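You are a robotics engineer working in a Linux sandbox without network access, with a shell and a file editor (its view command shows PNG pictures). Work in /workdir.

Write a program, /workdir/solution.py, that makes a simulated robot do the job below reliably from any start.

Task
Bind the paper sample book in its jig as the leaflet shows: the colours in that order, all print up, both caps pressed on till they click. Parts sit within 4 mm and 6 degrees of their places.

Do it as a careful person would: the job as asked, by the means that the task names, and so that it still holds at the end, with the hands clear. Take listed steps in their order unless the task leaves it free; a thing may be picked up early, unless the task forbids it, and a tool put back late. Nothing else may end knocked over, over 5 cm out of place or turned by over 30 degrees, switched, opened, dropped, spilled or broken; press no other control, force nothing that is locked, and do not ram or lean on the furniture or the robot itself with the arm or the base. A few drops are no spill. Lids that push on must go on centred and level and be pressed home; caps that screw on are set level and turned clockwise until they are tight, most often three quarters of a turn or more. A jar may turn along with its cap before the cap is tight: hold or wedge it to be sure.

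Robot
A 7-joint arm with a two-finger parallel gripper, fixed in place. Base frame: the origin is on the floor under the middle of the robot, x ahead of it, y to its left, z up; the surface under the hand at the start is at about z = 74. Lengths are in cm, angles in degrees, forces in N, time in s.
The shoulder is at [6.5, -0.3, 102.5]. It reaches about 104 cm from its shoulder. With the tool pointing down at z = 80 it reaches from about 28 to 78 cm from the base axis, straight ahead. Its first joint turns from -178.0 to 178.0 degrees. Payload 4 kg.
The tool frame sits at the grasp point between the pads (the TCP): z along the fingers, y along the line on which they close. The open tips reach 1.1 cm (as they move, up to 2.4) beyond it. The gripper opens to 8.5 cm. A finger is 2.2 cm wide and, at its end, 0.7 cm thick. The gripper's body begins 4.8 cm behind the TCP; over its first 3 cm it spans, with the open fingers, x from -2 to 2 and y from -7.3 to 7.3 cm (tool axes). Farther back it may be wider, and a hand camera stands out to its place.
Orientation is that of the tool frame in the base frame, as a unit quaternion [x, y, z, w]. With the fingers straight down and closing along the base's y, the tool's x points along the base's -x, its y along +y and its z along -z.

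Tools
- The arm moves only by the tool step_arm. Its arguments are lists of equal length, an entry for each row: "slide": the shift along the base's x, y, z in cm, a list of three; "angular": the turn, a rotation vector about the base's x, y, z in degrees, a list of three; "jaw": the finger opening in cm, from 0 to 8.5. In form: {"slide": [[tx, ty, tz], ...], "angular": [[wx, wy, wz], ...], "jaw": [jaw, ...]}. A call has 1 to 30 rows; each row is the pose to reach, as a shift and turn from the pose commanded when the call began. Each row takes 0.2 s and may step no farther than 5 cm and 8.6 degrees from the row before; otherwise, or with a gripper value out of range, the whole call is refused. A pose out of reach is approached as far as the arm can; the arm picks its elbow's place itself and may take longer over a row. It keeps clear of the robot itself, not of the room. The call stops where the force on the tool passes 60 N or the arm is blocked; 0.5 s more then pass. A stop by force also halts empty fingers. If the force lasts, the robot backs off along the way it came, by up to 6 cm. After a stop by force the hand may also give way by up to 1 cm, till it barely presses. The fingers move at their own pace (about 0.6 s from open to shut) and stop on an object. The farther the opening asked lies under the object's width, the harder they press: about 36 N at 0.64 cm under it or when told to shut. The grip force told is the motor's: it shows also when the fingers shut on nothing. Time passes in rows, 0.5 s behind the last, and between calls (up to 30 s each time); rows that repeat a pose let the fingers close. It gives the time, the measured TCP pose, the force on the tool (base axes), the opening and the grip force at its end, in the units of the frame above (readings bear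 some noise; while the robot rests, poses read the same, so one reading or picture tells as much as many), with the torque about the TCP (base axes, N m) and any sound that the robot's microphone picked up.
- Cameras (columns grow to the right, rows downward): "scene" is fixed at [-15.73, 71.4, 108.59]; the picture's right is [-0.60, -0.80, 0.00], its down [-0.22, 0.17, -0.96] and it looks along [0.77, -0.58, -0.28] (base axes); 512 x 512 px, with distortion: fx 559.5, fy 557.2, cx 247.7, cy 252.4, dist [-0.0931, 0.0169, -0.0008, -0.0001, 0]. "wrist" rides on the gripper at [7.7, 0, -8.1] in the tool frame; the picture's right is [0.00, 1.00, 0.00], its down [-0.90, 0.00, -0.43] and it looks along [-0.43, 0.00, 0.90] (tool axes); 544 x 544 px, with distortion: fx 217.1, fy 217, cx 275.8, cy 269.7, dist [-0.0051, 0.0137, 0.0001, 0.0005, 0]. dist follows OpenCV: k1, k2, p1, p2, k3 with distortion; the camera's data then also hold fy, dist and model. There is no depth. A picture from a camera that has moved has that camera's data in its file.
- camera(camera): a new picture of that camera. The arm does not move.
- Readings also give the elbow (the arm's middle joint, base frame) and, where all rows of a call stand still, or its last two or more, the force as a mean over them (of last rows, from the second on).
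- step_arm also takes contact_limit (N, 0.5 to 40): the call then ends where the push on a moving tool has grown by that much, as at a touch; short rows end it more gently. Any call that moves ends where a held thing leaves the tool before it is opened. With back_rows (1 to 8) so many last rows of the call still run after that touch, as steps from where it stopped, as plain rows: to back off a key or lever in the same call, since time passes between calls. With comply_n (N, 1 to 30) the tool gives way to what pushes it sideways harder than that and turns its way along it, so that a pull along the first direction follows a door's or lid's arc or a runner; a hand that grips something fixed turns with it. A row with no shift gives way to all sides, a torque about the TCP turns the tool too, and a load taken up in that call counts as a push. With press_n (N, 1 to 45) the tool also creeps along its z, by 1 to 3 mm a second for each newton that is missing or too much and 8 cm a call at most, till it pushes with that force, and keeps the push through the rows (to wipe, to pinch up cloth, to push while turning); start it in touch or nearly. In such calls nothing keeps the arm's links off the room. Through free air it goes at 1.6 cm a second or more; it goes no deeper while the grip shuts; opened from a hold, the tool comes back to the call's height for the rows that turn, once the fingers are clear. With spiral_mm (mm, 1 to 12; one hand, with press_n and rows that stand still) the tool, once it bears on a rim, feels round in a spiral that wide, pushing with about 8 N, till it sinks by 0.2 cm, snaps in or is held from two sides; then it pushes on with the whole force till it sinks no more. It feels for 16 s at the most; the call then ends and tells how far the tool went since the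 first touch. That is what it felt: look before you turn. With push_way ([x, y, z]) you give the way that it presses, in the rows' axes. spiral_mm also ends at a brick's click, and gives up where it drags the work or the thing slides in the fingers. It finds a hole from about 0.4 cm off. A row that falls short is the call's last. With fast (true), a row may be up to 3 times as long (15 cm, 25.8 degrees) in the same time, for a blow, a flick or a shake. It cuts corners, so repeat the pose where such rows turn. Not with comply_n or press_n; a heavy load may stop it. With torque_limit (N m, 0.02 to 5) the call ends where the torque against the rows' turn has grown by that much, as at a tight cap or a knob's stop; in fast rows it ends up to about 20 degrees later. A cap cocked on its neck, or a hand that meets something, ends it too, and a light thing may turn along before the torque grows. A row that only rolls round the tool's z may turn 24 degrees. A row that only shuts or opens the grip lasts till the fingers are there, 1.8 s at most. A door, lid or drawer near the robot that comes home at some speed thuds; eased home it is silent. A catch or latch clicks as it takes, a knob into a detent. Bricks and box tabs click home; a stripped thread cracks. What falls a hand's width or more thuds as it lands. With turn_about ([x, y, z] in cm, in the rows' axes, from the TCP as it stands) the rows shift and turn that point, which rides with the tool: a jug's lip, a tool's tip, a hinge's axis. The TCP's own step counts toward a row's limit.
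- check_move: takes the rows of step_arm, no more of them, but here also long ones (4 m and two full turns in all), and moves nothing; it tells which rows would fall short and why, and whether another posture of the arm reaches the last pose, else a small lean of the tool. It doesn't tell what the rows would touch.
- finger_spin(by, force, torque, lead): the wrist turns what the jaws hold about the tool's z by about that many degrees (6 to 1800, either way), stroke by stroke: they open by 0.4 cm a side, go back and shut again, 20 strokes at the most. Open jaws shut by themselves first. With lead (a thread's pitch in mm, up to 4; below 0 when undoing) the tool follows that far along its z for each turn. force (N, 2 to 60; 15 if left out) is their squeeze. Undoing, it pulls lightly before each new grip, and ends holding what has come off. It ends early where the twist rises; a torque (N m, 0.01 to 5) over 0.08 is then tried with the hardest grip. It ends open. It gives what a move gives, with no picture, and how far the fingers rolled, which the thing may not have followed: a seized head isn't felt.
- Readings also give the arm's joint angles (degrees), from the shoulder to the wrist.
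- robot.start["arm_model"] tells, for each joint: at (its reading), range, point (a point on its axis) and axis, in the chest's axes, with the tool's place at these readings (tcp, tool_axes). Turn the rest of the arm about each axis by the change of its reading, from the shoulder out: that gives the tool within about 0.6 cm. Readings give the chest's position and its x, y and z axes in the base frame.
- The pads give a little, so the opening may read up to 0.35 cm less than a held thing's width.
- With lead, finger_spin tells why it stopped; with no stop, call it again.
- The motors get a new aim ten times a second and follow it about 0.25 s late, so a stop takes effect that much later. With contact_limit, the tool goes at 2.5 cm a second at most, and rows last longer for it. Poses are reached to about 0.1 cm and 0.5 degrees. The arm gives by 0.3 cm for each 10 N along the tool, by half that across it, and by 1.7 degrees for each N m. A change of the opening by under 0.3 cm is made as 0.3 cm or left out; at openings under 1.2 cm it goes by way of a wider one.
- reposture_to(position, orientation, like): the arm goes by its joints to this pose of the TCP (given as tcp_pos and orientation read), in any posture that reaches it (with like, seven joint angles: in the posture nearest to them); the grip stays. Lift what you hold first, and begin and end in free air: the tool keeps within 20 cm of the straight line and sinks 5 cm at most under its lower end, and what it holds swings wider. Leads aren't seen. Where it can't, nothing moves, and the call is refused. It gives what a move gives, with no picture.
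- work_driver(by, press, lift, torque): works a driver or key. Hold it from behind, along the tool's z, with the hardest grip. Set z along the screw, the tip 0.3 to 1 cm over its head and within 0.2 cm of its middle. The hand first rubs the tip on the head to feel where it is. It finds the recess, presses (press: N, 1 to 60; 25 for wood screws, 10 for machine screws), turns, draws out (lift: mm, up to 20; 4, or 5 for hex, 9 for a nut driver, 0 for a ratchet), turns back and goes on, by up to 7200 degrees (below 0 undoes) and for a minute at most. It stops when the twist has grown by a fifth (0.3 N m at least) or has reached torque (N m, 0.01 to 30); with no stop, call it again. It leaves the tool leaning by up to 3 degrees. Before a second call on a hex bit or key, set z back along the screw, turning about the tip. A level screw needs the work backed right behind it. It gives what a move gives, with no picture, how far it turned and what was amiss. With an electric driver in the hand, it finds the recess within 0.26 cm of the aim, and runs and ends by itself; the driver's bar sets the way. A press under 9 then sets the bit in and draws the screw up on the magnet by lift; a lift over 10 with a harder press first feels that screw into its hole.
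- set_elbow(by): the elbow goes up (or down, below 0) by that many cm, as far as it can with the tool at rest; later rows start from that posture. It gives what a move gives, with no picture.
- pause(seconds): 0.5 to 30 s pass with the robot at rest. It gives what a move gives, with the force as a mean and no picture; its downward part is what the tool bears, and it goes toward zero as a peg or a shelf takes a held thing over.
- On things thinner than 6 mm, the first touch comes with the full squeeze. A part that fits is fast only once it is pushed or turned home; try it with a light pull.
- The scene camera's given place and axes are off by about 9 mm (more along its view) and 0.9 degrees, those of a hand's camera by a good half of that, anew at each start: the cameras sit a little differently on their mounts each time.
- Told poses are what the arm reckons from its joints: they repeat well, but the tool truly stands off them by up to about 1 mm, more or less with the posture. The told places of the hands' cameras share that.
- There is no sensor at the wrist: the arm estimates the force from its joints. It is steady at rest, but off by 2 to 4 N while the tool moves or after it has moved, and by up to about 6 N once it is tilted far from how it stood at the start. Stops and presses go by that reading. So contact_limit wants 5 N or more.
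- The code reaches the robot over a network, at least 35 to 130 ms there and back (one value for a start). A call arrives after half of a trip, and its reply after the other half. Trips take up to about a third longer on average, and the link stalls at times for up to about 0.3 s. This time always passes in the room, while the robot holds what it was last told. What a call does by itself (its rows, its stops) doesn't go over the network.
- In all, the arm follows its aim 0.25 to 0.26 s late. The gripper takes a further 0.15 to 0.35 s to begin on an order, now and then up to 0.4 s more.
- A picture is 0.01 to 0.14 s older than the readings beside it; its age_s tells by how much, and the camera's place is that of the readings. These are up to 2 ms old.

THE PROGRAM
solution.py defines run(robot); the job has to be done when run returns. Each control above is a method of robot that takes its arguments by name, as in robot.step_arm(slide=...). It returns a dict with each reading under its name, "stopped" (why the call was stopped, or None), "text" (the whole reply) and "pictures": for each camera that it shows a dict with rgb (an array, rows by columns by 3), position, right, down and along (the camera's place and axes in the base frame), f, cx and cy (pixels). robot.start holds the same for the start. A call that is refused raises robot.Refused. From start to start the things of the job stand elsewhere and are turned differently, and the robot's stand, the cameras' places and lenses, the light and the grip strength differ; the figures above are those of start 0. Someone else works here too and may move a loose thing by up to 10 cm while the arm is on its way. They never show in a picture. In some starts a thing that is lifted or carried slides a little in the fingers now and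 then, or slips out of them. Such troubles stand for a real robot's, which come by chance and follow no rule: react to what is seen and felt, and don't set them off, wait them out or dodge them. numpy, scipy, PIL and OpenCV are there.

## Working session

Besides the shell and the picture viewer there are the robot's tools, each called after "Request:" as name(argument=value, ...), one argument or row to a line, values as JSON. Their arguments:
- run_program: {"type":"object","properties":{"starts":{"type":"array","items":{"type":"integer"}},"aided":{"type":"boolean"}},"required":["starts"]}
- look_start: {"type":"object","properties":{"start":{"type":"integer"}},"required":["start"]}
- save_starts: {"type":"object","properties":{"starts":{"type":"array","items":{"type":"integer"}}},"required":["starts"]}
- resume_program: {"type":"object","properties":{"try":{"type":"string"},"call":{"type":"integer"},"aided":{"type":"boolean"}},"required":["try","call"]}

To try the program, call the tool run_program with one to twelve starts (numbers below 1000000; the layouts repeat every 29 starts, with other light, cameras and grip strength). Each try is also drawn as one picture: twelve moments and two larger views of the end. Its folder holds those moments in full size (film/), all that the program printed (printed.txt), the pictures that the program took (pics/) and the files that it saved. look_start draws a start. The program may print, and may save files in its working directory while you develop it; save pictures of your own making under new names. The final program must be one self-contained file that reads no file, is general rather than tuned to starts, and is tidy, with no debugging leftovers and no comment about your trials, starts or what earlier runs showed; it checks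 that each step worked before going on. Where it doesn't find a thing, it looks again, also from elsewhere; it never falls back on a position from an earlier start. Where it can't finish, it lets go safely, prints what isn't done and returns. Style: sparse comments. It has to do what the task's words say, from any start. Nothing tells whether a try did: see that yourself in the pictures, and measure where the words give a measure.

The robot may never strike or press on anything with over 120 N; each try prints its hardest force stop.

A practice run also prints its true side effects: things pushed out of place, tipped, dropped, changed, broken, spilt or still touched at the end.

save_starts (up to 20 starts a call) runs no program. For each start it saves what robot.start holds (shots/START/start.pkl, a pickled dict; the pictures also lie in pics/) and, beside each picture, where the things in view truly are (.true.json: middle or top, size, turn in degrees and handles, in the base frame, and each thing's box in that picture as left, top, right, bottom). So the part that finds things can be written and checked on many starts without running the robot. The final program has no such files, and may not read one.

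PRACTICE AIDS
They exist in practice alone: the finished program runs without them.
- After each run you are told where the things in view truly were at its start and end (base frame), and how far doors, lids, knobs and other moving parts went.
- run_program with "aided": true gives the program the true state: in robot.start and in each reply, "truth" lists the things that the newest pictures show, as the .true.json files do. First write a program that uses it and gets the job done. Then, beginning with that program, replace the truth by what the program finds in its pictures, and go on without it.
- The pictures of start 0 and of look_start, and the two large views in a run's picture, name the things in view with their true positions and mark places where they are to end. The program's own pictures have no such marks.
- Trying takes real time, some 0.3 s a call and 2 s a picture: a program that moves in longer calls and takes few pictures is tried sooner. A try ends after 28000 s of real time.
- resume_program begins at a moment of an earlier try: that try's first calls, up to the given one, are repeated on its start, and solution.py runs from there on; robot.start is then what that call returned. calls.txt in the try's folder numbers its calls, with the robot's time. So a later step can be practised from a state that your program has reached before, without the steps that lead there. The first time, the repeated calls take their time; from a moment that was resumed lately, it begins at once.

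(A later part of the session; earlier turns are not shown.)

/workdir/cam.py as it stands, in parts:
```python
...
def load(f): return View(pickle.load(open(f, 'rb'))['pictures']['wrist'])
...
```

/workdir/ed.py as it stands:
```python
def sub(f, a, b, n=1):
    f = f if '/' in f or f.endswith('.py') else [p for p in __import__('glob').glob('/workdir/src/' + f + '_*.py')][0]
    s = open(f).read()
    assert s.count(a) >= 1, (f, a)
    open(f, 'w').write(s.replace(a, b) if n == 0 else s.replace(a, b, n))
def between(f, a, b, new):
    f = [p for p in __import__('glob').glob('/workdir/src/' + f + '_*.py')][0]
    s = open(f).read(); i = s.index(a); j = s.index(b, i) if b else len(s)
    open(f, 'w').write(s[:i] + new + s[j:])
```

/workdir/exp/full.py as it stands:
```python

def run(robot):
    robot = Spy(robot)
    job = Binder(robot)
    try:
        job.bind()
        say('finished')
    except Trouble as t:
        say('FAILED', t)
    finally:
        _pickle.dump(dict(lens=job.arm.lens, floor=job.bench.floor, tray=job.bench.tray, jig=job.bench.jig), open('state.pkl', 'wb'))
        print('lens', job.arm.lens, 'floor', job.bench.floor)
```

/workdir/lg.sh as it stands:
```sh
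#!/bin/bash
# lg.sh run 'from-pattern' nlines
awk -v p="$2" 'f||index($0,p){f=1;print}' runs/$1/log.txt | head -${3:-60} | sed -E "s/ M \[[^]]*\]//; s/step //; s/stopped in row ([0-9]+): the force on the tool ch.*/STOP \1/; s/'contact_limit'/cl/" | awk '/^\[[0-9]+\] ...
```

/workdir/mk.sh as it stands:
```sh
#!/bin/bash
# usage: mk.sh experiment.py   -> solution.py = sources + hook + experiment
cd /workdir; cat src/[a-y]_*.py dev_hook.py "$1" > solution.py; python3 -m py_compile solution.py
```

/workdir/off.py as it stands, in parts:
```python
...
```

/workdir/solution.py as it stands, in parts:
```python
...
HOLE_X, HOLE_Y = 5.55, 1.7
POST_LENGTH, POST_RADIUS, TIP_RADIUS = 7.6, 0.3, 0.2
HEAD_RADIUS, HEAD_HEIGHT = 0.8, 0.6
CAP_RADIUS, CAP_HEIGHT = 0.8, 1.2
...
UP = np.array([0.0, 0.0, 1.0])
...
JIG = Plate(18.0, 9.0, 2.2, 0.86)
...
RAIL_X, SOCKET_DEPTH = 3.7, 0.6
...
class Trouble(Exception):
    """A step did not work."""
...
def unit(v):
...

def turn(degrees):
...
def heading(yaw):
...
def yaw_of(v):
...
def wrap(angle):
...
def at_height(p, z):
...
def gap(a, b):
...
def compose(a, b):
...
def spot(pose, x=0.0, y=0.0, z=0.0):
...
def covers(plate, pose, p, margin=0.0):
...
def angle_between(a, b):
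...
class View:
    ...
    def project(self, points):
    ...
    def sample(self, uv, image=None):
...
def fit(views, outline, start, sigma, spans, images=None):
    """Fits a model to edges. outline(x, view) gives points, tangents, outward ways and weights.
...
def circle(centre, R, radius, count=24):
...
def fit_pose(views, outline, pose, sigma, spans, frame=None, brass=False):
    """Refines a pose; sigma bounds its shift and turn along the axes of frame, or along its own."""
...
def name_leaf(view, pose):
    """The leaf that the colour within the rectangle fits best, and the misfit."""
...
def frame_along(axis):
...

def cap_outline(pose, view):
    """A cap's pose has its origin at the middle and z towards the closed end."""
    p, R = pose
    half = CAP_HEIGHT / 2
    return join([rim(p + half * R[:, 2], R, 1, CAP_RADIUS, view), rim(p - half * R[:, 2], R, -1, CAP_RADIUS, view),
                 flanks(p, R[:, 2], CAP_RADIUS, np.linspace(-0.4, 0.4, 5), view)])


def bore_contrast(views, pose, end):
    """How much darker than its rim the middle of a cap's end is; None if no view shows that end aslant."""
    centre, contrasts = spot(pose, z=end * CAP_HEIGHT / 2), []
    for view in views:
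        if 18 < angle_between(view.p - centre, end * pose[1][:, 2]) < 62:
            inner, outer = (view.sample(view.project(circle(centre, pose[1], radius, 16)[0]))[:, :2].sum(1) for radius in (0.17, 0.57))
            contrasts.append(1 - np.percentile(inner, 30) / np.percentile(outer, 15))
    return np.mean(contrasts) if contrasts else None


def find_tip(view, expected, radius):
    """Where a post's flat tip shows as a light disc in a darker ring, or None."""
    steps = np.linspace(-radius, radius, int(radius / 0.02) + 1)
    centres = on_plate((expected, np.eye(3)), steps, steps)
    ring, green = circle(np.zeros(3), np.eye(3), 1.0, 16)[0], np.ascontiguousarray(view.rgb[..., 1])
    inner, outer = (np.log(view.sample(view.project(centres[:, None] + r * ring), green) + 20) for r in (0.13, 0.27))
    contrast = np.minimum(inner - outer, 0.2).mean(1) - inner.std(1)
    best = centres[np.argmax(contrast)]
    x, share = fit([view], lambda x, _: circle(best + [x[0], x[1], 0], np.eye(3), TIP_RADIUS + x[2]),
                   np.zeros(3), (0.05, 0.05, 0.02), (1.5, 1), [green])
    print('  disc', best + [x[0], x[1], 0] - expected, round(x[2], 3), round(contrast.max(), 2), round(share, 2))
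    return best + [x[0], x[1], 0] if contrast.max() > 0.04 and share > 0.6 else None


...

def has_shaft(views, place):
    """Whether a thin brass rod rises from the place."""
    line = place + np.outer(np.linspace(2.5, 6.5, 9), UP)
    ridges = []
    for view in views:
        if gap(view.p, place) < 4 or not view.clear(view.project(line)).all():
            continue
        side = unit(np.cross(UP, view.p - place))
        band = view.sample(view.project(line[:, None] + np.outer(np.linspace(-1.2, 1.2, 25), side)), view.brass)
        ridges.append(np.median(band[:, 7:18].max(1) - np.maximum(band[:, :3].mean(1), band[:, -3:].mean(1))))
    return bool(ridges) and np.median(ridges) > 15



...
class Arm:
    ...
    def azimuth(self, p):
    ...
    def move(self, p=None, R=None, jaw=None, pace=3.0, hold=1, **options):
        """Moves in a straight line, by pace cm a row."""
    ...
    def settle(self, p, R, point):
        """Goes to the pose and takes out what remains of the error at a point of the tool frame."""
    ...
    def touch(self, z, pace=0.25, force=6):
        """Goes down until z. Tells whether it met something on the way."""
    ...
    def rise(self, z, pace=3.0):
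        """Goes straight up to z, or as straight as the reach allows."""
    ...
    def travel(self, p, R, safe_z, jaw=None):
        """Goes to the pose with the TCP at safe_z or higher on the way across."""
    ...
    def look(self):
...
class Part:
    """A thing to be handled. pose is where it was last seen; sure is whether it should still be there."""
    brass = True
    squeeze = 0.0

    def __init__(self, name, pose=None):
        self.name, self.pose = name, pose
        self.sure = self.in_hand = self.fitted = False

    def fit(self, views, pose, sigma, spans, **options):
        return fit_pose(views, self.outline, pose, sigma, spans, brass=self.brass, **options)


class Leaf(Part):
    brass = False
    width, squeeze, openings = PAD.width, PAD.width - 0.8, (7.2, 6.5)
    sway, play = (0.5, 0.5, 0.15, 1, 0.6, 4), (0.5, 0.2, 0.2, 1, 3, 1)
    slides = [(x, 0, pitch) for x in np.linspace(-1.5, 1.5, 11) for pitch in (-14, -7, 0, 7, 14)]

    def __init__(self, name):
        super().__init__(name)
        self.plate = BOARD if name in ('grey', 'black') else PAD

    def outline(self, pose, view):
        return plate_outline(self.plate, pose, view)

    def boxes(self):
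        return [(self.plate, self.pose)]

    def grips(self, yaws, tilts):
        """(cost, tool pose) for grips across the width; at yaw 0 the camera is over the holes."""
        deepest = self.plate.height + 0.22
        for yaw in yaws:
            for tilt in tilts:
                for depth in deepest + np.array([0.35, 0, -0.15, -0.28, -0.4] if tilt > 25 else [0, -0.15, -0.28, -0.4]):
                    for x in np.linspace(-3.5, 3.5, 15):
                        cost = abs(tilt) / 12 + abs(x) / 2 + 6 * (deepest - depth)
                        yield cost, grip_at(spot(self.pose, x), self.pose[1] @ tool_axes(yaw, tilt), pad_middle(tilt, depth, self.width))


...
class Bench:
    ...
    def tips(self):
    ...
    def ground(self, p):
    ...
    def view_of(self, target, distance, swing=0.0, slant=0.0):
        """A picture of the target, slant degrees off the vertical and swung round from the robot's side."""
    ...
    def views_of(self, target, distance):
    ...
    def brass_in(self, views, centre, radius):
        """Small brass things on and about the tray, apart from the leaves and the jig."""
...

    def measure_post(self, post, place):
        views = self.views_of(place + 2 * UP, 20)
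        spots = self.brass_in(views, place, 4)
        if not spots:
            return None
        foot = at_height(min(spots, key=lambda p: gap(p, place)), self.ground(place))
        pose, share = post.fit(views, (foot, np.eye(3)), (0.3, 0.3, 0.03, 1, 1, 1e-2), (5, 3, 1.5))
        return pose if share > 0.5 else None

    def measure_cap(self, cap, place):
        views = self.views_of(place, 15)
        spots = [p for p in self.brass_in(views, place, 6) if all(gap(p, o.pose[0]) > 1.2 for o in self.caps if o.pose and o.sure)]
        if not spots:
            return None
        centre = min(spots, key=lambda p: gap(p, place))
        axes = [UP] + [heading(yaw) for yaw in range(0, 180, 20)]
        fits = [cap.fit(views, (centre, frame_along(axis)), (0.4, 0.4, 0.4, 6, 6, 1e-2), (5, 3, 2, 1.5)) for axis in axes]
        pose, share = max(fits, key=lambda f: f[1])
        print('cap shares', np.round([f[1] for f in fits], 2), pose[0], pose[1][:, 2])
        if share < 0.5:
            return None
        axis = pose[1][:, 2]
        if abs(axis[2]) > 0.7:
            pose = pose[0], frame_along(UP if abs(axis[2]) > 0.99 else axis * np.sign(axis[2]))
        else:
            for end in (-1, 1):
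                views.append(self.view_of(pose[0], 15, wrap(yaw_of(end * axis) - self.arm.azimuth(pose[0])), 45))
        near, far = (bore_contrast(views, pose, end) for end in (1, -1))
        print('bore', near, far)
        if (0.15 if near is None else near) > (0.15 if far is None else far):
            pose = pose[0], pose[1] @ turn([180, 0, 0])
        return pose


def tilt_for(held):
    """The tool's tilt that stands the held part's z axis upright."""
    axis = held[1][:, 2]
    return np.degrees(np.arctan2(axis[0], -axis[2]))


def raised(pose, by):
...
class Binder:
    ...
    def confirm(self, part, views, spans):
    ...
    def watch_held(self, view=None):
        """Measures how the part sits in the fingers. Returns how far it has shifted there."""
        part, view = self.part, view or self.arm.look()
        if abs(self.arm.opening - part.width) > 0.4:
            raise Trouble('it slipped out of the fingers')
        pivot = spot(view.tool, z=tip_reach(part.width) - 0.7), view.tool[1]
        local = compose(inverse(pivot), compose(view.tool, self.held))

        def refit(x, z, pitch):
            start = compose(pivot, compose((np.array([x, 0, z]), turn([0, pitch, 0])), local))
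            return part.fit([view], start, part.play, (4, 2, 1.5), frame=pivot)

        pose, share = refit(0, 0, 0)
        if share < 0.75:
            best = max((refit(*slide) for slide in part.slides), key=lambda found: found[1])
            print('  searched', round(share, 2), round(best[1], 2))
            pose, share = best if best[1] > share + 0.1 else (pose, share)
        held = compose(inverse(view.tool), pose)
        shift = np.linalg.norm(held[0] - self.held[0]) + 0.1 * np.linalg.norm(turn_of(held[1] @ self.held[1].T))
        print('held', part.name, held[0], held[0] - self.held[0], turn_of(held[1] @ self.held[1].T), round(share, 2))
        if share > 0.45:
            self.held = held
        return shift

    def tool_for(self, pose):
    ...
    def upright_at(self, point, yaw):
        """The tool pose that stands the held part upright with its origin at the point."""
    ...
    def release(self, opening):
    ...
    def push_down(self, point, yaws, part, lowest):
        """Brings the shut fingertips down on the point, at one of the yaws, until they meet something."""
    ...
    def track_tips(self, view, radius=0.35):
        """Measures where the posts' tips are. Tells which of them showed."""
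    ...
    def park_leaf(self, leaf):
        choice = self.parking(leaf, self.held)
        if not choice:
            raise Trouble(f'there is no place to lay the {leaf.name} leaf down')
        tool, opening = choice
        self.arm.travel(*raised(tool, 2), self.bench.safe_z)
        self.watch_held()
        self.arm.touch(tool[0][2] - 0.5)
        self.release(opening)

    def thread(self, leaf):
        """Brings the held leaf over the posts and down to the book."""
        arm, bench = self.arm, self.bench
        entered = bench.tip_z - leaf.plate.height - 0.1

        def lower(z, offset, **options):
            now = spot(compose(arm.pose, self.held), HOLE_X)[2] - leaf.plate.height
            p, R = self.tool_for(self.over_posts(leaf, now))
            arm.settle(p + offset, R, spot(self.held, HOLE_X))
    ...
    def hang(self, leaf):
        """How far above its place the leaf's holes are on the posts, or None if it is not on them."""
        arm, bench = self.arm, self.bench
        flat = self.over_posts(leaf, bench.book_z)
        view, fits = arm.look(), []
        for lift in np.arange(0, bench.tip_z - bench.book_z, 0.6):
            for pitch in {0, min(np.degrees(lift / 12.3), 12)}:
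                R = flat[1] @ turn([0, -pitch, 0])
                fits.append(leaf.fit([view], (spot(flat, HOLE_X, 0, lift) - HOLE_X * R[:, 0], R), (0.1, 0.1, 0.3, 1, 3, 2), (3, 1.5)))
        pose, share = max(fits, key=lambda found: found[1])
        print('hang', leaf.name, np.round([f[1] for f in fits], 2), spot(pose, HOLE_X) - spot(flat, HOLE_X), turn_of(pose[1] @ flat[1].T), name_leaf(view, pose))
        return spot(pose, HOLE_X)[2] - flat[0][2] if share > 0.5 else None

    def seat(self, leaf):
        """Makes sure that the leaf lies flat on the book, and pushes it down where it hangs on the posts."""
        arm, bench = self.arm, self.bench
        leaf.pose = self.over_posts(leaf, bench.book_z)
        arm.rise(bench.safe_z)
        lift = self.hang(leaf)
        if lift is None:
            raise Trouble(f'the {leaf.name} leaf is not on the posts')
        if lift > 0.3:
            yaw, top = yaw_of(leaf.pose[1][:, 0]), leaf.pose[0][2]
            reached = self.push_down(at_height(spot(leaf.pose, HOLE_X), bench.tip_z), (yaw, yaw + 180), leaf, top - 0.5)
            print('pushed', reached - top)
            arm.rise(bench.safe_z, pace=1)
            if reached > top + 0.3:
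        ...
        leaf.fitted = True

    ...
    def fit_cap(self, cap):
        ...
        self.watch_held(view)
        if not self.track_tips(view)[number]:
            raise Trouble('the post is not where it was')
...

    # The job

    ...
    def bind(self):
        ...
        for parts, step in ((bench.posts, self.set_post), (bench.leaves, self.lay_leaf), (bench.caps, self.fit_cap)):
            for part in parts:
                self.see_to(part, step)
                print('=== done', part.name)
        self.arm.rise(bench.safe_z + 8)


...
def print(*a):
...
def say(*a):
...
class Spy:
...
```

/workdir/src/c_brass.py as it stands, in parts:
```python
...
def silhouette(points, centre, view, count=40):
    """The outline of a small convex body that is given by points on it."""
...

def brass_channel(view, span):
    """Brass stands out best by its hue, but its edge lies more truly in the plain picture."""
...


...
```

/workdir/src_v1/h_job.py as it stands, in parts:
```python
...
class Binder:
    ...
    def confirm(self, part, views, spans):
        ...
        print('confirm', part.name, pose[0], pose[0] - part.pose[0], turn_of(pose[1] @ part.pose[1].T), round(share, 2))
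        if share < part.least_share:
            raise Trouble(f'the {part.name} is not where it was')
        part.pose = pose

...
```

```bash
cd /workdir && grep -l "held white \[0.17" runs/014*/log.txt; grep -l "held pink \[-0.    0.02  1.38" runs/014*/log.txt; grep -n "held pink \[-0.0. -0.04  1.83" runs/014*/log.txt; ./lg.sh 014_start3 "=== done pink" 200 | awk '/=== done white/{exit}1' | grep -v "^\[[0-9]*\]  " | cut -c1-140; for s in 0 3 5 8; do grep -E "snap|disc" runs/014_start$s/log.txt | awk -v s=$s '/snap/{n=$3} /disc/{if($NF<0.8) print s, n, $0}'; done
```

```text
runs/014_start5/log.txt
runs/014_start3/log.txt
runs/014_start5/log.txt:522:held pink [-0.02 -0.04  1.83] [-0.04 -0.02  0.49] [ 0.12 -1.11  0.08] 0.76
=== done pink
s99 confirm white [32.94 50.64 76.63] [-0.01  0.02  0.04] [-0.01 -0.13  0.05] 1.0
s100 confirm white [32.94 50.63 76.61] [-0.01 -0.01 -0.02] [-0.2   0.1  -0.04] 1.0
[495] {cl: 8} 642.1 [32.92, 50.64, 77.68] yaw 135.0 tilt -0.3 F [-1.4, 1.0, 1.3] w 7.2 0.1  
s101 held white [-0.04 -0.08  1.1 ] [-0.02 -0.08  0.02] [-0.14 -0.07  0.15] 0.99
s102 held white [0.05 0.04 1.14] [0.09 0.12 0.04] [-0.07  0.18 -0.18] 0.98
jig [58.2  32.41 77.34] [-0.   -0.02 -0.  ] [ 0.   -0.   -0.07] 0.54
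  disc [ 0.01 -0.05  0.  ] 0.001 0.18 1.0
  disc [ 0.02 -0.06  0.  ] 0.001 0.19 1.0
[507] {cl: 6} 657.7 [58.3, 32.34, 85.38] yaw -139.4 tilt -0.1 F [-0.4, -0.1, 0.0] w 5.62 36.6  
lower 83.58959553282415 [0. 0. 0.] -0.0468558087153923
s103 held white [0.03 0.03 1.09] [-0.02 -0.01 -0.05] [0.18 0.05 0.04] 0.95
  disc [ 0.05 -0.    0.  ] 0.008 0.18 0.96
  disc [0.03 0.01 0.  ] 0.002 0.18 1.0
[513] {cl: 8} 662.8 [58.3, 32.33, 84.6] yaw -139.4 tilt -0.1 F [-0.3, 0.1, 0.1] w 5.62 36.6  
lower 82.83310077705552 [0. 0. 0.] -0.02253844386454773
s104 hang white [0.88 0.52 0.63 0.5  0.6  0.49 0.53] [ 0.03 -0.02 -0.08] [ 0.4  -0.26 -0.46] ('white', np.float64(0.15038359533494888))
0 121   disc [-0.03  0.07  0.  ] 0.023 0.16 0.58
3 117   disc [-0.04  0.09  0.  ] 0.012 0.18 0.6
5 117   disc [-0.02  0.09  0.  ] 0.035 0.16 0.62
5 117   disc [ 0.04 -0.02  0.  ] 0.007 0.12 0.3
5 131   disc [-0.04 -0.17  0.  ] 0.028 0.17 0.62
5 131   disc [-0.02 -0.1   0.  ] 0.0 0.17 0.0
```

```bash
cd /workdir && ./lg.sh 014_start5 "=== done red" 200 | awk '/=== done white/{exit}1' | grep -v "^\[[0-9]*\]  \|^jig\|confirm" | cut -c1-130; python3 t6.py 014_start5 117 131 >/dev/null; cp v/a.png v/b.png; python3 t6.py 014_start0 121 > /dev/null; cp v/a.png v/c.png; python3 t6.py 014_start3 117 >/dev/null; python3 -c "
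import cv2,numpy as np
cv2.imwrite('v/a.png',cv2.resize(np.hstack([cv2.imread(f'v/{k}.png') for k in 'abc']),None,fx=1.5,fy=1.5))"
```

```text
=== done red
[379] {cl: 8} 493.2 [80.96, 15.99, 77.58] yaw -45.1 tilt 30.1 F [0.7, 2.5, 0.5] w 7.21 0.0  
s81 held pink [ 0.02 -0.02  1.33] [ 0.05 -0.02  0.08] [ 0.13 -0.3   0.1 ] 1.0
s82 held pink [-0.02 -0.04  1.83] [-0.04 -0.02  0.49] [ 0.12 -1.11  0.08] 0.76
[387] {cl: 6} 504.3 [62.87, 20.7, 78.12] yaw -45.0 tilt 30.5 F [1.0, 1.9, 1.6] w 5.6 33.1 STOP 10
[398] {cl: 8} 521.0 [63.3, 20.25, 77.63] yaw 135.4 tilt -0.3 F [0.9, 2.3, 0.3] w 7.21 0.2  
s85 held pink [0.02 0.06 1.1 ] [ 0.01  0.06 -0.02] [ 0.17 -0.08 -0.11] 0.98
s86 held pink [0.11 0.04 1.12] [ 0.09 -0.02  0.02] [ 0.35 -0.02 -0.03] 0.96
  disc [-0.02 -0.    0.  ] 0.009 0.18 1.0
  disc [-0.02 -0.02  0.  ] 0.01 0.19 1.0
[410] {cl: 6} 537.0 [57.85, 38.65, 85.39] yaw 29.8 tilt 0.0 F [0.4, 1.7, 0.3] w 5.6 32.8  
lower 83.5879828894188 [0. 0. 0.] -0.016197085090070118
s87 held pink [0.12 0.04 1.1 ] [ 0.01 -0.   -0.02] [-0.23  0.08  0.09] 0.97
  disc [ 0.02 -0.01  0.  ] 0.008 0.19 1.0
  disc [ 0.01 -0.    0.  ] 0.009 0.18 1.0
[414] {cl: 8} 540.4 [57.9, 38.62, 83.89] yaw 30.3 tilt -0.2 F [1.7, 2.2, 0.2] w 5.6 32.9  
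lower 82.10784876931666 [0. 0. 0.] -0.020100294787297912
s88 hang pink [0.88 0.61 0.85 0.43 0.52 0.58 0.54 0.56 0.47] [ 0.01 -0.04 -0.1 ] [0.2  0.54 0.5 ] ('pink', np.float64(0.1981402526
=== done pink
[425] {cl: 8} 554.3 [25.84, 57.62, 77.58] yaw 135.5 tilt -0.7 F [0.8, 2.8, 0.6] w 7.16 0.1  
s91 held white [-0.04  0.06  1.09] [-0.01  0.06 -0.03] [-0.5   0.15 -0.16] 0.98
s92   searched 0.54 0.83
held white [0.17 0.07 0.92] [ 0.21  0.01 -0.17] [ 0.4  -8.25 -0.17] 0.83
  disc [0.01 0.01 0.  ] 0.001 0.19 1.0
  disc [-0.01  0.01  0.  ] 0.002 0.18 1.0
[439] {cl: 6} 573.2 [57.72, 38.56, 85.58] yaw 29.6 tilt 7.4 F [0.0, 1.9, 1.4] w 5.6 33.2 STOP 9
lower 83.5879828894188 [0. 0. 0.] 0.40613603624100847
s93 held white [0.13 0.06 1.22] [-0.04 -0.01  0.3 ] [-0.34  2.42 -0.13] 0.87
s94 held white [0.11 0.07 1.51] [-0.02  0.01  0.29] [-0.63  3.2  -0.35] 0.82
  disc [-0.02  0.01  0.  ] -0.001 0.19 1.0
  disc [-0.01  0.01  0.  ] -0.003 0.18 1.0
[450] {cl: 6} 584.0 [57.79, 38.66, 85.82] yaw 29.1 tilt 2.4 F [-0.2, 2.0, -0.3] w 5.6 33.0  
lower 83.5879828894188 [0. 0. 0.] 0.02807955006078089
s95 held white [0.11 0.05 1.65] [-0.   -0.02  0.14] [1.02 1.51 0.36] 1.0
  disc [0.01 0.01 0.  ] 0.009 0.19 1.0
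  disc [ 0.01 -0.    0.  ] 0.006 0.19 1.0
[453] {cl: 8} 586.4 [57.8, 38.69, 84.86] yaw 29.2 tilt 0.8 F [1.5, 2.0, 0.5] w 5.6 32.8  
lower 82.57037118455595 [0. 0. 0.] -0.06124376504082818
s96 hang white [0.94 0.72 0.93 0.6  0.62 0.58 0.54] [-0.   -0.04 -0.1 ] [-0.11  0.3  -0.24] ('white', np.float64(0.208569349454664
```

View /workdir/v/a.png

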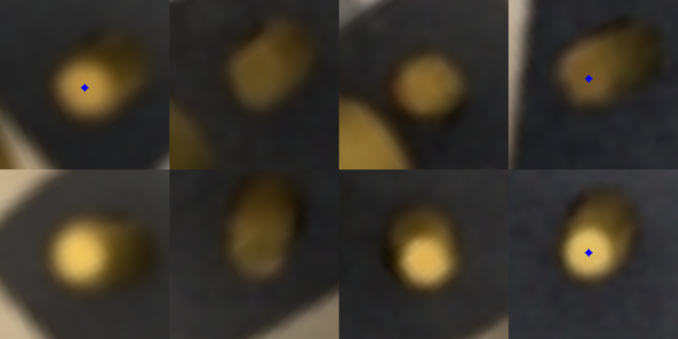

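```bash
cd /workdir && python3 - <<'EOF'
from ed import *
between('c', "def cap_outline", "def brass_channel", '''def turned_outline(profile, pose, view):
    return silhouette(np.vstack([circle(spot(pose, z=z), pose[1], radius, 32)[0] for radius, z in profile]), pose[0], view)


def cap_outline(pose, view):
    """A cap's pose has its origin at the middle and z towards the domed end."""
    return turned_outline(((CAP_RADIUS, -0.6), (CAP_RADIUS, 0.38), (0.72, 0.47), (0.5, 0.55), (0.2, 0.6)), pose, view)


def stub_outline(pose, view):
    """The end of a post that stands out of the full book, with the origin just under its tip."""
    points, tangent, outward, _ = turned_outline(((POST_RADIUS, -0.5), (POST_RADIUS, 0.05), (TIP_RADIUS, 0.2)), pose, view)
    return points, tangent, outward, 1.0 * (outward[:, 2] > -0.12)


''')
sub('c', "def has_shaft(views, place):", '''def shaft_from(views, head):
    """The level way from a lying post's head along which its shaft shows best."""
    ways = np.array([heading(yaw) for yaw in range(0, 360, 3)])
    lines = head + np.linspace(1.5, 6, 10)[:, None] * (ways - 0.07 * UP)[:, None]
    return ways[np.argmax(sum(np.percentile(view.sample(view.project(lines), view.brass), 30, axis=1) for view in views))]


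def has_shaft(views, place):''')
between('g', "    def measure_post", None, '''    def measure_post(self, post, place):
        views = self.views_of(place + 2 * UP, 22)
        others = [other.pose[0] for other in self.posts + self.caps if other.pose and other.sure]
        fits = []
        for head in [p for p in self.brass_in(views, place, 9) if all(gap(p, other) > 1.2 for other in others)][:4]:
            for z in {self.ground(head), self.jig[0][2] - SOCKET_DEPTH if covers(JIG, self.jig, head) else self.ground(head)}:
                fits.append(post.fit(views, (at_height(head, z), np.eye(3)), (0.3, 0.3, 0.03, 1, 1, 1e-2), (5, 3, 2, 1.5)))
            for z in self.ground(head) + np.array([HEAD_RADIUS, 1.5, 2.2, 3.0]):
                axis = unit(shaft_from(views, at_height(head, z)) - 0.07 * UP)
                pose = at_height(head, z) - 0.3 * axis, frame_along(axis)
                fits.append(post.fit(views, pose, (0.5, 0.5, 0.5, 8, 8, 1e-2), (8, 5, 3, 2, 1.5)))
        pose, share = max(fits, key=lambda found: found[1], default=(None, 0))
        print('post shares', np.round([f[1] for f in fits], 2), pose and pose[0], pose and pose[1][:, 2])
        return pose if share > 0.5 else None

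    def measure_cap(self, cap, place):
        views = self.views_of(place, 15)
        spots = [p for p in self.brass_in(views, place, 6) if all(gap(p, o.pose[0]) > 1.2 for o in self.caps if o.pose and o.sure)]
        if not spots:
            return None
        centre = min(spots, key=lambda p: gap(p, place))
        axes = [UP, -UP] + [heading(yaw) for yaw in range(0, 360, 30)]
        fits = [cap.fit(views, (centre, frame_along(axis)), (0.4, 0.4, 0.4, 6, 6, 1e-2), (5, 3, 2, 1.5, 1.5)) for axis in axes]
        (centre, R), share = max(fits, key=lambda found: found[1])
        print('cap shares', np.round([f[1] for f in fits], 2), centre, R[:, 2])
        if share < 0.62:
            return None
        lying = abs(R[2, 2]) < 0.7
        axis = unit(at_height(R[:, 2], 0)) if lying else UP
        resting = self.ground(centre) + (CAP_RADIUS if lying else CAP_HEIGHT / 2)
        flat = abs(centre[2] - resting) < 0.4
        pose = (at_height(centre, resting), frame_along(axis)) if flat else (centre, R)
        darkness = [self.bore_darkness(views, pose, end) if lying or end * pose[1][2, 2] > 0 else 0.15 for end in (1, -1)]
        if darkness[0] > darkness[1]:
            pose = pose[0], pose[1] @ turn([180, 0, 0])
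        frame = pose[0], np.eye(3)
        pose, share = cap.fit(views, pose, (0.2, 0.2, 0.02, 0.3, 0.3, 6) if flat else (0.2, 0.2, 0.2, 6, 6, 6), (3, 2, 1.5, 1.5), frame=frame)
        print('bore', darkness, flat, pose[0], pose[1][:, 2], share)
        return pose

    def bore_darkness(self, views, pose, end):
        """How much darker than its rim the middle of a cap's end is. Adds a view where none shows it aslant."""
        centre, facing = spot(pose, z=end * CAP_HEIGHT / 2), end * pose[1][:, 2]

        def aslant(view):
            return 15 < angle_between(view.p - centre, facing) < 64

        swing = wrap(yaw_of(facing) - self.arm.azimuth(centre)) if abs(facing[2]) < 0.7 else 0
        if not any(map(aslant, views)):
            views.append(self.view_of(centre, 16, *((swing, 45) if abs(swing) < 100 else (wrap(swing + 180), -45))))
        return np.mean([bore_contrast(view, centre, pose[1]) for view in filter(aslant, views)] or [0.1])
''')
between('c', "def bore_contrast", "def find_tip", '''def bore_contrast(view, centre, R):
    inner, outer = (view.sample(view.project(circle(centre, R, radius, 16)[0]))[:, :2].sum(1) for radius in (0.17, 0.57))
    return 1 - np.percentile(inner, 30) / np.percentile(outer, 15)


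''')
sub('f', "slides = [(x, 0, pitch) for x in np.linspace(-1.5, 1.5, 11) for pitch in (-14, -7, 0, 7, 14)]",
         "slides = [(x, z, pitch) for x in np.linspace(-1.2, 1.2, 7) for z in (0, 0.5) for pitch in (-12, -6, 0, 6, 12)]")
sub('f', """        deepest = self.plate.height + 0.22
""", """        deepest = self.plate.height + 0.4
""")
sub('f', "deepest + np.array([0.35, 0, -0.15, -0.28, -0.4] if tilt > 25 else [0, -0.15, -0.28, -0.4])", "deepest + np.array([0.2] * (tilt > 25) + [0, -0.18, -0.33, -0.46, -0.58])")
sub('f', "sway, play = (0.5, 0.5, 0.15, 1, 0.6, 4), (0.5, 0.2, 0.2, 1, 3, 1)", "sway, play, least_share = (0.5, 0.5, 0.15, 1, 0.6, 4), (0.5, 0.2, 0.3, 1, 4, 1), 0.68")
sub('f', "    squeeze = 0.0\n", "    squeeze, least_share = 0.0, 0.5\n")
sub('h', "        if share < 0.5:\n            raise Trouble(f'the {part.name} is not where", "        if share < part.least_share:\n            raise Trouble(f'the {part.name} is not where")
sub('h', "return part.fit([view], start, part.play, (4, 2, 1.5), frame=pivot)", "return part.fit([view], start, part.play, (4, 3, 2, 1.5, 1.5), frame=pivot)")
sub('h', "        if share < 0.75:\n            best", "        if share < 0.8:\n            best")
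sub('h', "best if best[1] > share + 0.1 else", "best if best[1] > share + 0.08 else")
between('h', "        tool, opening = choice\n        self.arm.travel(*raised(tool, 2), self.bench.safe_z)", "    def thread", '''        pose = compose(choice[0], self.held)
        self.arm.travel(*self.tool_for(raised(pose, 2)), self.bench.safe_z)
        self.watch_held()
        self.arm.move(*self.tool_for(raised(pose, 1)))
        self.arm.touch(self.arm.p[2] - 1.6)
        self.release(choice[1])
        leaf.pose = raised(pose, -0.1)

''')
sub('h', "        pose, share = max(fits, key=lambda found: found[1])\n        print('hang'", "        pose, share = max(fits, key=lambda found: found[1] + 0.1 * (found is fits[0]))\n        print('hang'")
sub('h', "return spot(pose, HOLE_X)[2] - flat[0][2] if share > 0.5 else None", "return spot(pose, HOLE_X)[2] - flat[0][2] if share > 0.64 else None")
sub('h', "at_height(spot(leaf.pose, HOLE_X), bench.tip_z), (yaw, yaw + 180)", "at_height(spot(leaf.pose, HOLE_X - 1.8), bench.tip_z), (yaw, yaw + 180)")
sub('h', ", name_leaf(view, pose))", ")")
between('h', "        if not self.track_tips(view)[number]:", "    # The job", '''        (tip, _), share = fit_pose([view], stub_outline, (bench.tips[number] - 0.2 * UP, np.eye(3)),
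                                   (0.15, 0.15, 1e-3, 1e-2, 1e-2, 1e-2), (4, 2, 1.5), channel=brass_channel)
        print('stub', tip - bench.tips[number], share)
        if share < 0.5:
            raise Trouble('the post is not where it was')
        tip = at_height(tip, bench.tip_z)
        arm.move(*self.upright_at(tip + 1.4 * UP, yaw))
        arm.settle(*self.upright_at(tip + (CAP_HEIGHT / 2 + 0.3) * UP, yaw), self.held[0])
        arm.clicked = False
        arm.touch(arm.p[2] - 1.2, pace=0.15)
        print('cap z', compose(arm.pose, self.held)[0][2] - bench.tip_z)
        self.watch_held()
        for force in (12, 18, 25):
            if not arm.clicked:
                arm.touch(arm.p[2] - 2.5, pace=0.15, force=force)
                arm.move()
                print('cap z', compose(arm.pose, self.held)[0][2] - bench.tip_z)
        self.watch_held()
        self.release(opening)
        cap.pose = at_height(tip, bench.book_z + CAP_HEIGHT / 2 + 0.1), np.eye(3)
        self.confirm(cap, [arm.look()], (4, 2, 1.5))
        top = self.push_down(tip + 1.2 * UP, range(0, 360, 30), cap, bench.tip_z)
        print('cap top', top - bench.tip_z, arm.clicked)
        for force in (25, 40):
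            if not arm.clicked:
                arm.touch(arm.p[2] - 3.5, pace=0.15, force=force)
                arm.move()
        arm.rise(bench.safe_z + 1, pace=1)
        if not arm.clicked:
            raise Trouble('the cap does not click')
        cap.fitted = True

''')
EOF
cat > exp/caps.py <<'EOF'

def restore(job, run_state):
    S = _pickle.loads(run_state)
    b = job.bench
    job.arm.lens = S['lens']; b.floor, b.tray, b.jig = S['floor'], S['tray'], S['jig']
    for k in ('slots', 'holders'): setattr(b, k, S[k])
    for part, (pose, sure, fitted) in zip(b.posts + b.leaves + b.caps, S['parts']):
        part.pose, part.sure, part.fitted = pose, sure, fitted
EOF
python3 - <<'EOF'
s=open('/workdir/exp/full.py').read()
open('/workdir/exp/full.py','w').write('''
def state_of(job):
    b = job.bench
    return dict(lens=job.arm.lens, floor=b.floor, tray=b.tray, jig=b.jig, slots=b.slots, holders=b.holders,
                parts=[(p.pose, p.sure, p.fitted) for p in b.posts + b.leaves + b.caps], p=job.arm.p, R=job.arm.R, jaw=job.arm.jaw)

def restore(job, S):
    b = job.bench
    job.arm.lens = S['lens']; b.floor, b.tray, b.jig, b.slots, b.holders = (S[k] for k in ('floor', 'tray', 'jig', 'slots', 'holders'))
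    job.arm.p, job.arm.R, job.arm.jaw = S['p'], S['R'], S['jaw']
    for part, (pose, sure, fitted) in zip(b.posts + b.leaves + b.caps, S['parts']):
        part.pose, part.sure, part.fitted = pose, sure, fitted
    b.survey = b.locate_jig = lambda: None

RESUME = None
EXPERIMENT = None
#INSERT

def run(robot):
    robot = Spy(robot)
    job = Binder(robot)
    states = {}
    see_to = job.see_to
    def spy(part, *a):
        if part.name not in states: states[part.name] = (robot.calls, _pickle.loads(_pickle.dumps(state_of(job))))
        print('=== begin', part.name, robot.calls)
        return see_to(part, *a)
    job.see_to = spy
    if RESUME: restore(job, _pickle.loads(RESUME))
    try:
        if EXPERIMENT: EXPERIMENT(job)
        else: job.bind()
        say('finished')
    except Trouble as t:
        say('FAILED', t)
    finally:
        _pickle.dump(dict(state_of(job), states=states), open('state.pkl', 'wb'))
        print('lens', job.arm.lens, 'floor', job.bench.floor)
''')
EOF
rm exp/caps.py; cat > rs.py <<'EOF'
# rs.py run 'part name' [experiment.py]: builds solution.py that resumes there
import sys,pickle,subprocess
S=pickle.load(open(f'runs/{sys.argv[1]}/state.pkl','rb'))
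call,state=S['states'][sys.argv[2]]
ins=f'RESUME = {pickle.dumps(state)!r}\n'+(open(sys.argv[3]).read() if len(sys.argv)>3 else '')
open('exp/_r.py','w').write(open('exp/full.py').read().replace('#INSERT',ins))
subprocess.run(['./mk.sh','exp/_r.py']); print('resume at call',call)
EOF
python3 - <<'EOF'
from ed import *
sub('h', "            for part in parts:\n                self.see_to(part, step)\n", "            for part in parts:\n                if not part.fitted:\n                    self.see_to(part, step)\n")
EOF
./mk.sh exp/full.py; head -5 runs/014_start3/calls.txt; tail -2 runs/014_start3/calls.txt; tail -4 runs/014_start3/log.txt | cut -c1-100
```

```text
1 4.2 s step_arm
2 4.2 s camera
3 6.0 s step_arm
4 6.0 s camera
5 7.8 s step_arm
638 835.4 s camera
639 837.1 s step_arm
[638] snap 134
[639] step  837.1 [53.46, 6.87, 90.08] yaw 86.9 tilt 27.3 F [-1.5, -0.2, 0.5] M [0.02, -0.13, 0.05] 
FAILED gave up on the first cap
lens [-0.25 -0.66 -0.4  -0.29 -0.39 -0.57 -0.02 -0.01 -0.22] floor 73.98959553282414
```

Request:
run_program(
  starts=[0,5,8],
  aided=true,
)

```text
start 0: the program ran to its end; ended at 791 s after 591 calls; force stops 0; side effects: none; picture: runs/015_start0/film.png
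truly, at the start (base frame, cm): binding jig middle [53.5, 16.7, 76.3], turned -96.0 degrees; grey punched board middle [37.5, 25.5, 76.0], turned -45.0 degrees; purple sample pad middle [81.7, -5.2, 76.2], turned -45.0 degrees; blue sample pad middle [39.7, 50.3, 76.2], turned -45.0 degrees; green sample pad middle [77.1, 12.8, 76.2], turned -45.0 degrees; yellow sample pad middle [26.2, 36.8, 76.2], turned -45.0 degrees; orange sample pad middle [70.4, 6.1, 76.2], turned -45.0 degrees; red sample pad middle [44.3, 32.2, 76.2], turned -45.0 degrees; pink sample pad middle [88.5, 1.5, 76.2], turned -45.0 degrees; white sample pad middle [33.0, 43.6, 76.2], turned -45.0 degrees; black title board middle [51.0, 39.0, 76.0], turned -45.0 degrees; brass binding post middle [62.3, 0.1, 79.0], turned -45.0 degrees; brass binding post middle [66.5, -4.2, 79.0], turned -45.0 degrees; brass post cap middle [74.1, -21.8, 74.6], turned -100.0 degrees; brass post cap middle [67.0, 0.0, 75.8], turned 2.0 degrees
truly, at the end (base frame, cm): binding jig middle [53.5, 16.7, 76.3], turned -96.0 degrees; grey punched board middle [53.4, 16.8, 77.5], turned -97.0 degrees; purple sample pad middle [53.5, 16.7, 78.0], turned -97.0 degrees; blue sample pad middle [53.4, 16.8, 78.7], turned -97.0 degrees; green sample pad middle [53.4, 16.8, 79.4], turned -97.0 degrees; yellow sample pad middle [53.4, 16.8, 80.1], turned -97.0 degrees; orange sample pad middle [53.5, 16.8, 80.8], turned -97.0 degrees; red sample pad middle [53.5, 16.8, 81.5], turned -97.0 degrees; pink sample pad middle [53.5, 16.8, 82.2], turned -97.0 degrees; white sample pad middle [53.5, 16.8, 82.9], turned -97.0 degrees; black title board middle [53.5, 16.8, 83.4], turned -97.0 degrees; brass post cap middle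 [52.4, 22.5, 84.3], turned -130.0 degrees; brass post cap middle [55.8, 22.1, 84.3], turned 46.0 degrees; sample book board middle [57.4, 19.2, 74.9], turned -45.0 degrees; sample book leaflet middle [86.4, 38.8, 87.3], turned -49.0 degrees
first post: there is no way to grip the first post
second cap: the second cap is not where it was
finished

start 5: the program ran to its end; ended at 821 s after 580 calls; force stops 0; side effects: none; picture: runs/015_start5/film.png
truly, at the start (base frame, cm): binding jig middle [57.9, 38.7, 76.3], turned -151.0 degrees; grey punched board middle [30.5, 39.7, 76.0], turned -45.0 degrees; purple sample pad middle [74.7, 8.9, 76.2], turned -45.0 degrees; blue sample pad middle [32.6, 64.4, 76.2], turned -45.0 degrees; green sample pad middle [70.1, 26.9, 76.2], turned -45.0 degrees; yellow sample pad middle [19.2, 51.0, 76.2], turned -45.0 degrees; orange sample pad middle [63.4, 20.2, 76.2], turned -45.0 degrees; red sample pad middle [37.2, 46.4, 76.2], turned -45.0 degrees; pink sample pad middle [81.4, 15.6, 76.2], turned -45.0 degrees; white sample pad middle [25.9, 57.7, 76.2], turned -45.0 degrees; black title board middle [43.9, 53.1, 76.0], turned -45.0 degrees; brass binding post middle [55.2, 14.2, 79.0], turned -45.0 degrees; brass binding post middle [59.5, 10.0, 79.0], turned -45.0 degrees; brass post cap middle [61.5, -2.7, 74.8], turned 121.0 degrees; brass post cap middle [34.3, 23.8, 74.6], turned -106.0 degrees; sample book board middle [50.3, 33.3, 74.9], turned -45.0 degrees
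truly, at the end (base frame, cm): binding jig middle [57.9, 38.7, 76.3], turned -151.0 degrees; grey punched board middle [57.9, 38.6, 77.5], turned -150.0 degrees; purple sample pad middle [57.9, 38.6, 78.0], turned -150.0 degrees; blue sample pad middle [57.9, 38.6, 78.7], turned -150.0 degrees; green sample pad middle [58.0, 38.6, 79.4], turned -149.0 degrees; yellow sample pad middle [58.0, 38.6, 80.1], turned -149.0 degrees; orange sample pad middle [58.0, 38.5, 80.8], turned -149.0 degrees; red sample pad middle [58.0, 38.5, 81.5], turned -149.0 degrees; pink sample pad middle [58.0, 38.5, 82.2], turned -149.0 degrees; white sample pad middle [58.0, 38.6, 82.9], turned -150.0 degrees; black title board middle [58.0, 38.6, 83.4], turned -150.0 degrees; brass post cap middle [61.9, 42.9, 84.3], turned 26.0 degrees; brass post cap middle [34.8, 24.5, 74.6], turned -103.0 degrees; sample book board middle [50.3, 33.3, 74.9], turned -45.0 degrees
truly, parts that move: brown mailer right inner wall turns from 90 (shut) to 0 (open) degrees: -0 at the start, -0 to -0 on the way, -0 at the end
second cap: there is no place to set the cap down
second cap: there is no place to set the cap down
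second cap: something is in the way of the fingers at the second cap
FAILED the arm did not get there (out of reach)

start 8: the program ran to its end; ended at 628 s after 479 calls; force stops 0; side effects: none; picture: runs/015_start8/film.png
truly, at the start (base frame, cm): binding jig middle [47.7, 23.3, 76.3], turned -133.0 degrees; grey punched board middle [30.5, 39.7, 76.0], turned -45.0 degrees; purple sample pad middle [74.7, 8.9, 76.2], turned -45.0 degrees; blue sample pad middle [32.6, 64.4, 76.2], turned -45.0 degrees; green sample pad middle [70.1, 26.9, 76.2], turned -45.0 degrees; yellow sample pad middle [19.2, 51.0, 76.2], turned -45.0 degrees; orange sample pad middle [63.4, 20.2, 76.2], turned -45.0 degrees; red sample pad middle [37.2, 46.4, 76.2], turned -45.0 degrees; pink sample pad middle [81.4, 15.6, 76.2], turned -45.0 degrees; white sample pad middle [25.9, 57.7, 76.2], turned -45.0 degrees; black title board middle [43.9, 53.1, 76.0], turned -45.0 degrees; brass binding post middle [55.2, 14.2, 79.0], turned -45.0 degrees; brass binding post middle [59.5, 10.0, 79.0], turned -45.0 degrees; brass post cap middle [79.0, 29.4, 74.8], turned -51.0 degrees; brass post cap middle [57.0, 4.1, 75.8], turned -54.0 degrees
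truly, at the end (base frame, cm): binding jig middle [47.7, 23.3, 76.3], turned -133.0 degrees; grey punched board middle [47.8, 23.2, 77.5], turned -132.0 degrees; purple sample pad middle [47.8, 23.3, 78.0], turned -133.0 degrees; blue sample pad middle [47.7, 23.2, 78.7], turned -133.0 degrees; green sample pad middle [47.7, 23.3, 79.4], turned -134.0 degrees; yellow sample pad middle [47.8, 23.3, 80.1], turned -133.0 degrees; orange sample pad middle [47.8, 23.3, 80.8], turned -133.0 degrees; red sample pad middle [47.8, 23.3, 81.5], turned -133.0 degrees; pink sample pad middle [47.8, 23.3, 82.2], turned -133.0 degrees; white sample pad middle [47.7, 23.3, 82.9], turned -133.0 degrees; black title board middle [47.8, 23.3, 83.4], turned -133.0 degrees; brass post cap middle [79.0, 29.4, 74.8], turned -51.0 degrees; brass post cap middle [57.0, 4.1, 75.8], turned -54.0 degrees; sample book leaflet middle [80.4, 49.4, 87.3], turned -45.0 degrees; sample book board middle [50.3, 33.3, 74.9], turned -45.0 degrees
truly, parts that move: brown mailer right inner wall turns from 90 (shut) to 0 (open) degrees: -0 at the start, -0 to -0 on the way, -0 at the end
first cap: there is no way to grip the first cap
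first cap: there is no way to grip the first cap
first cap: there is no way to grip the first cap
FAILED gave up on the first cap
```

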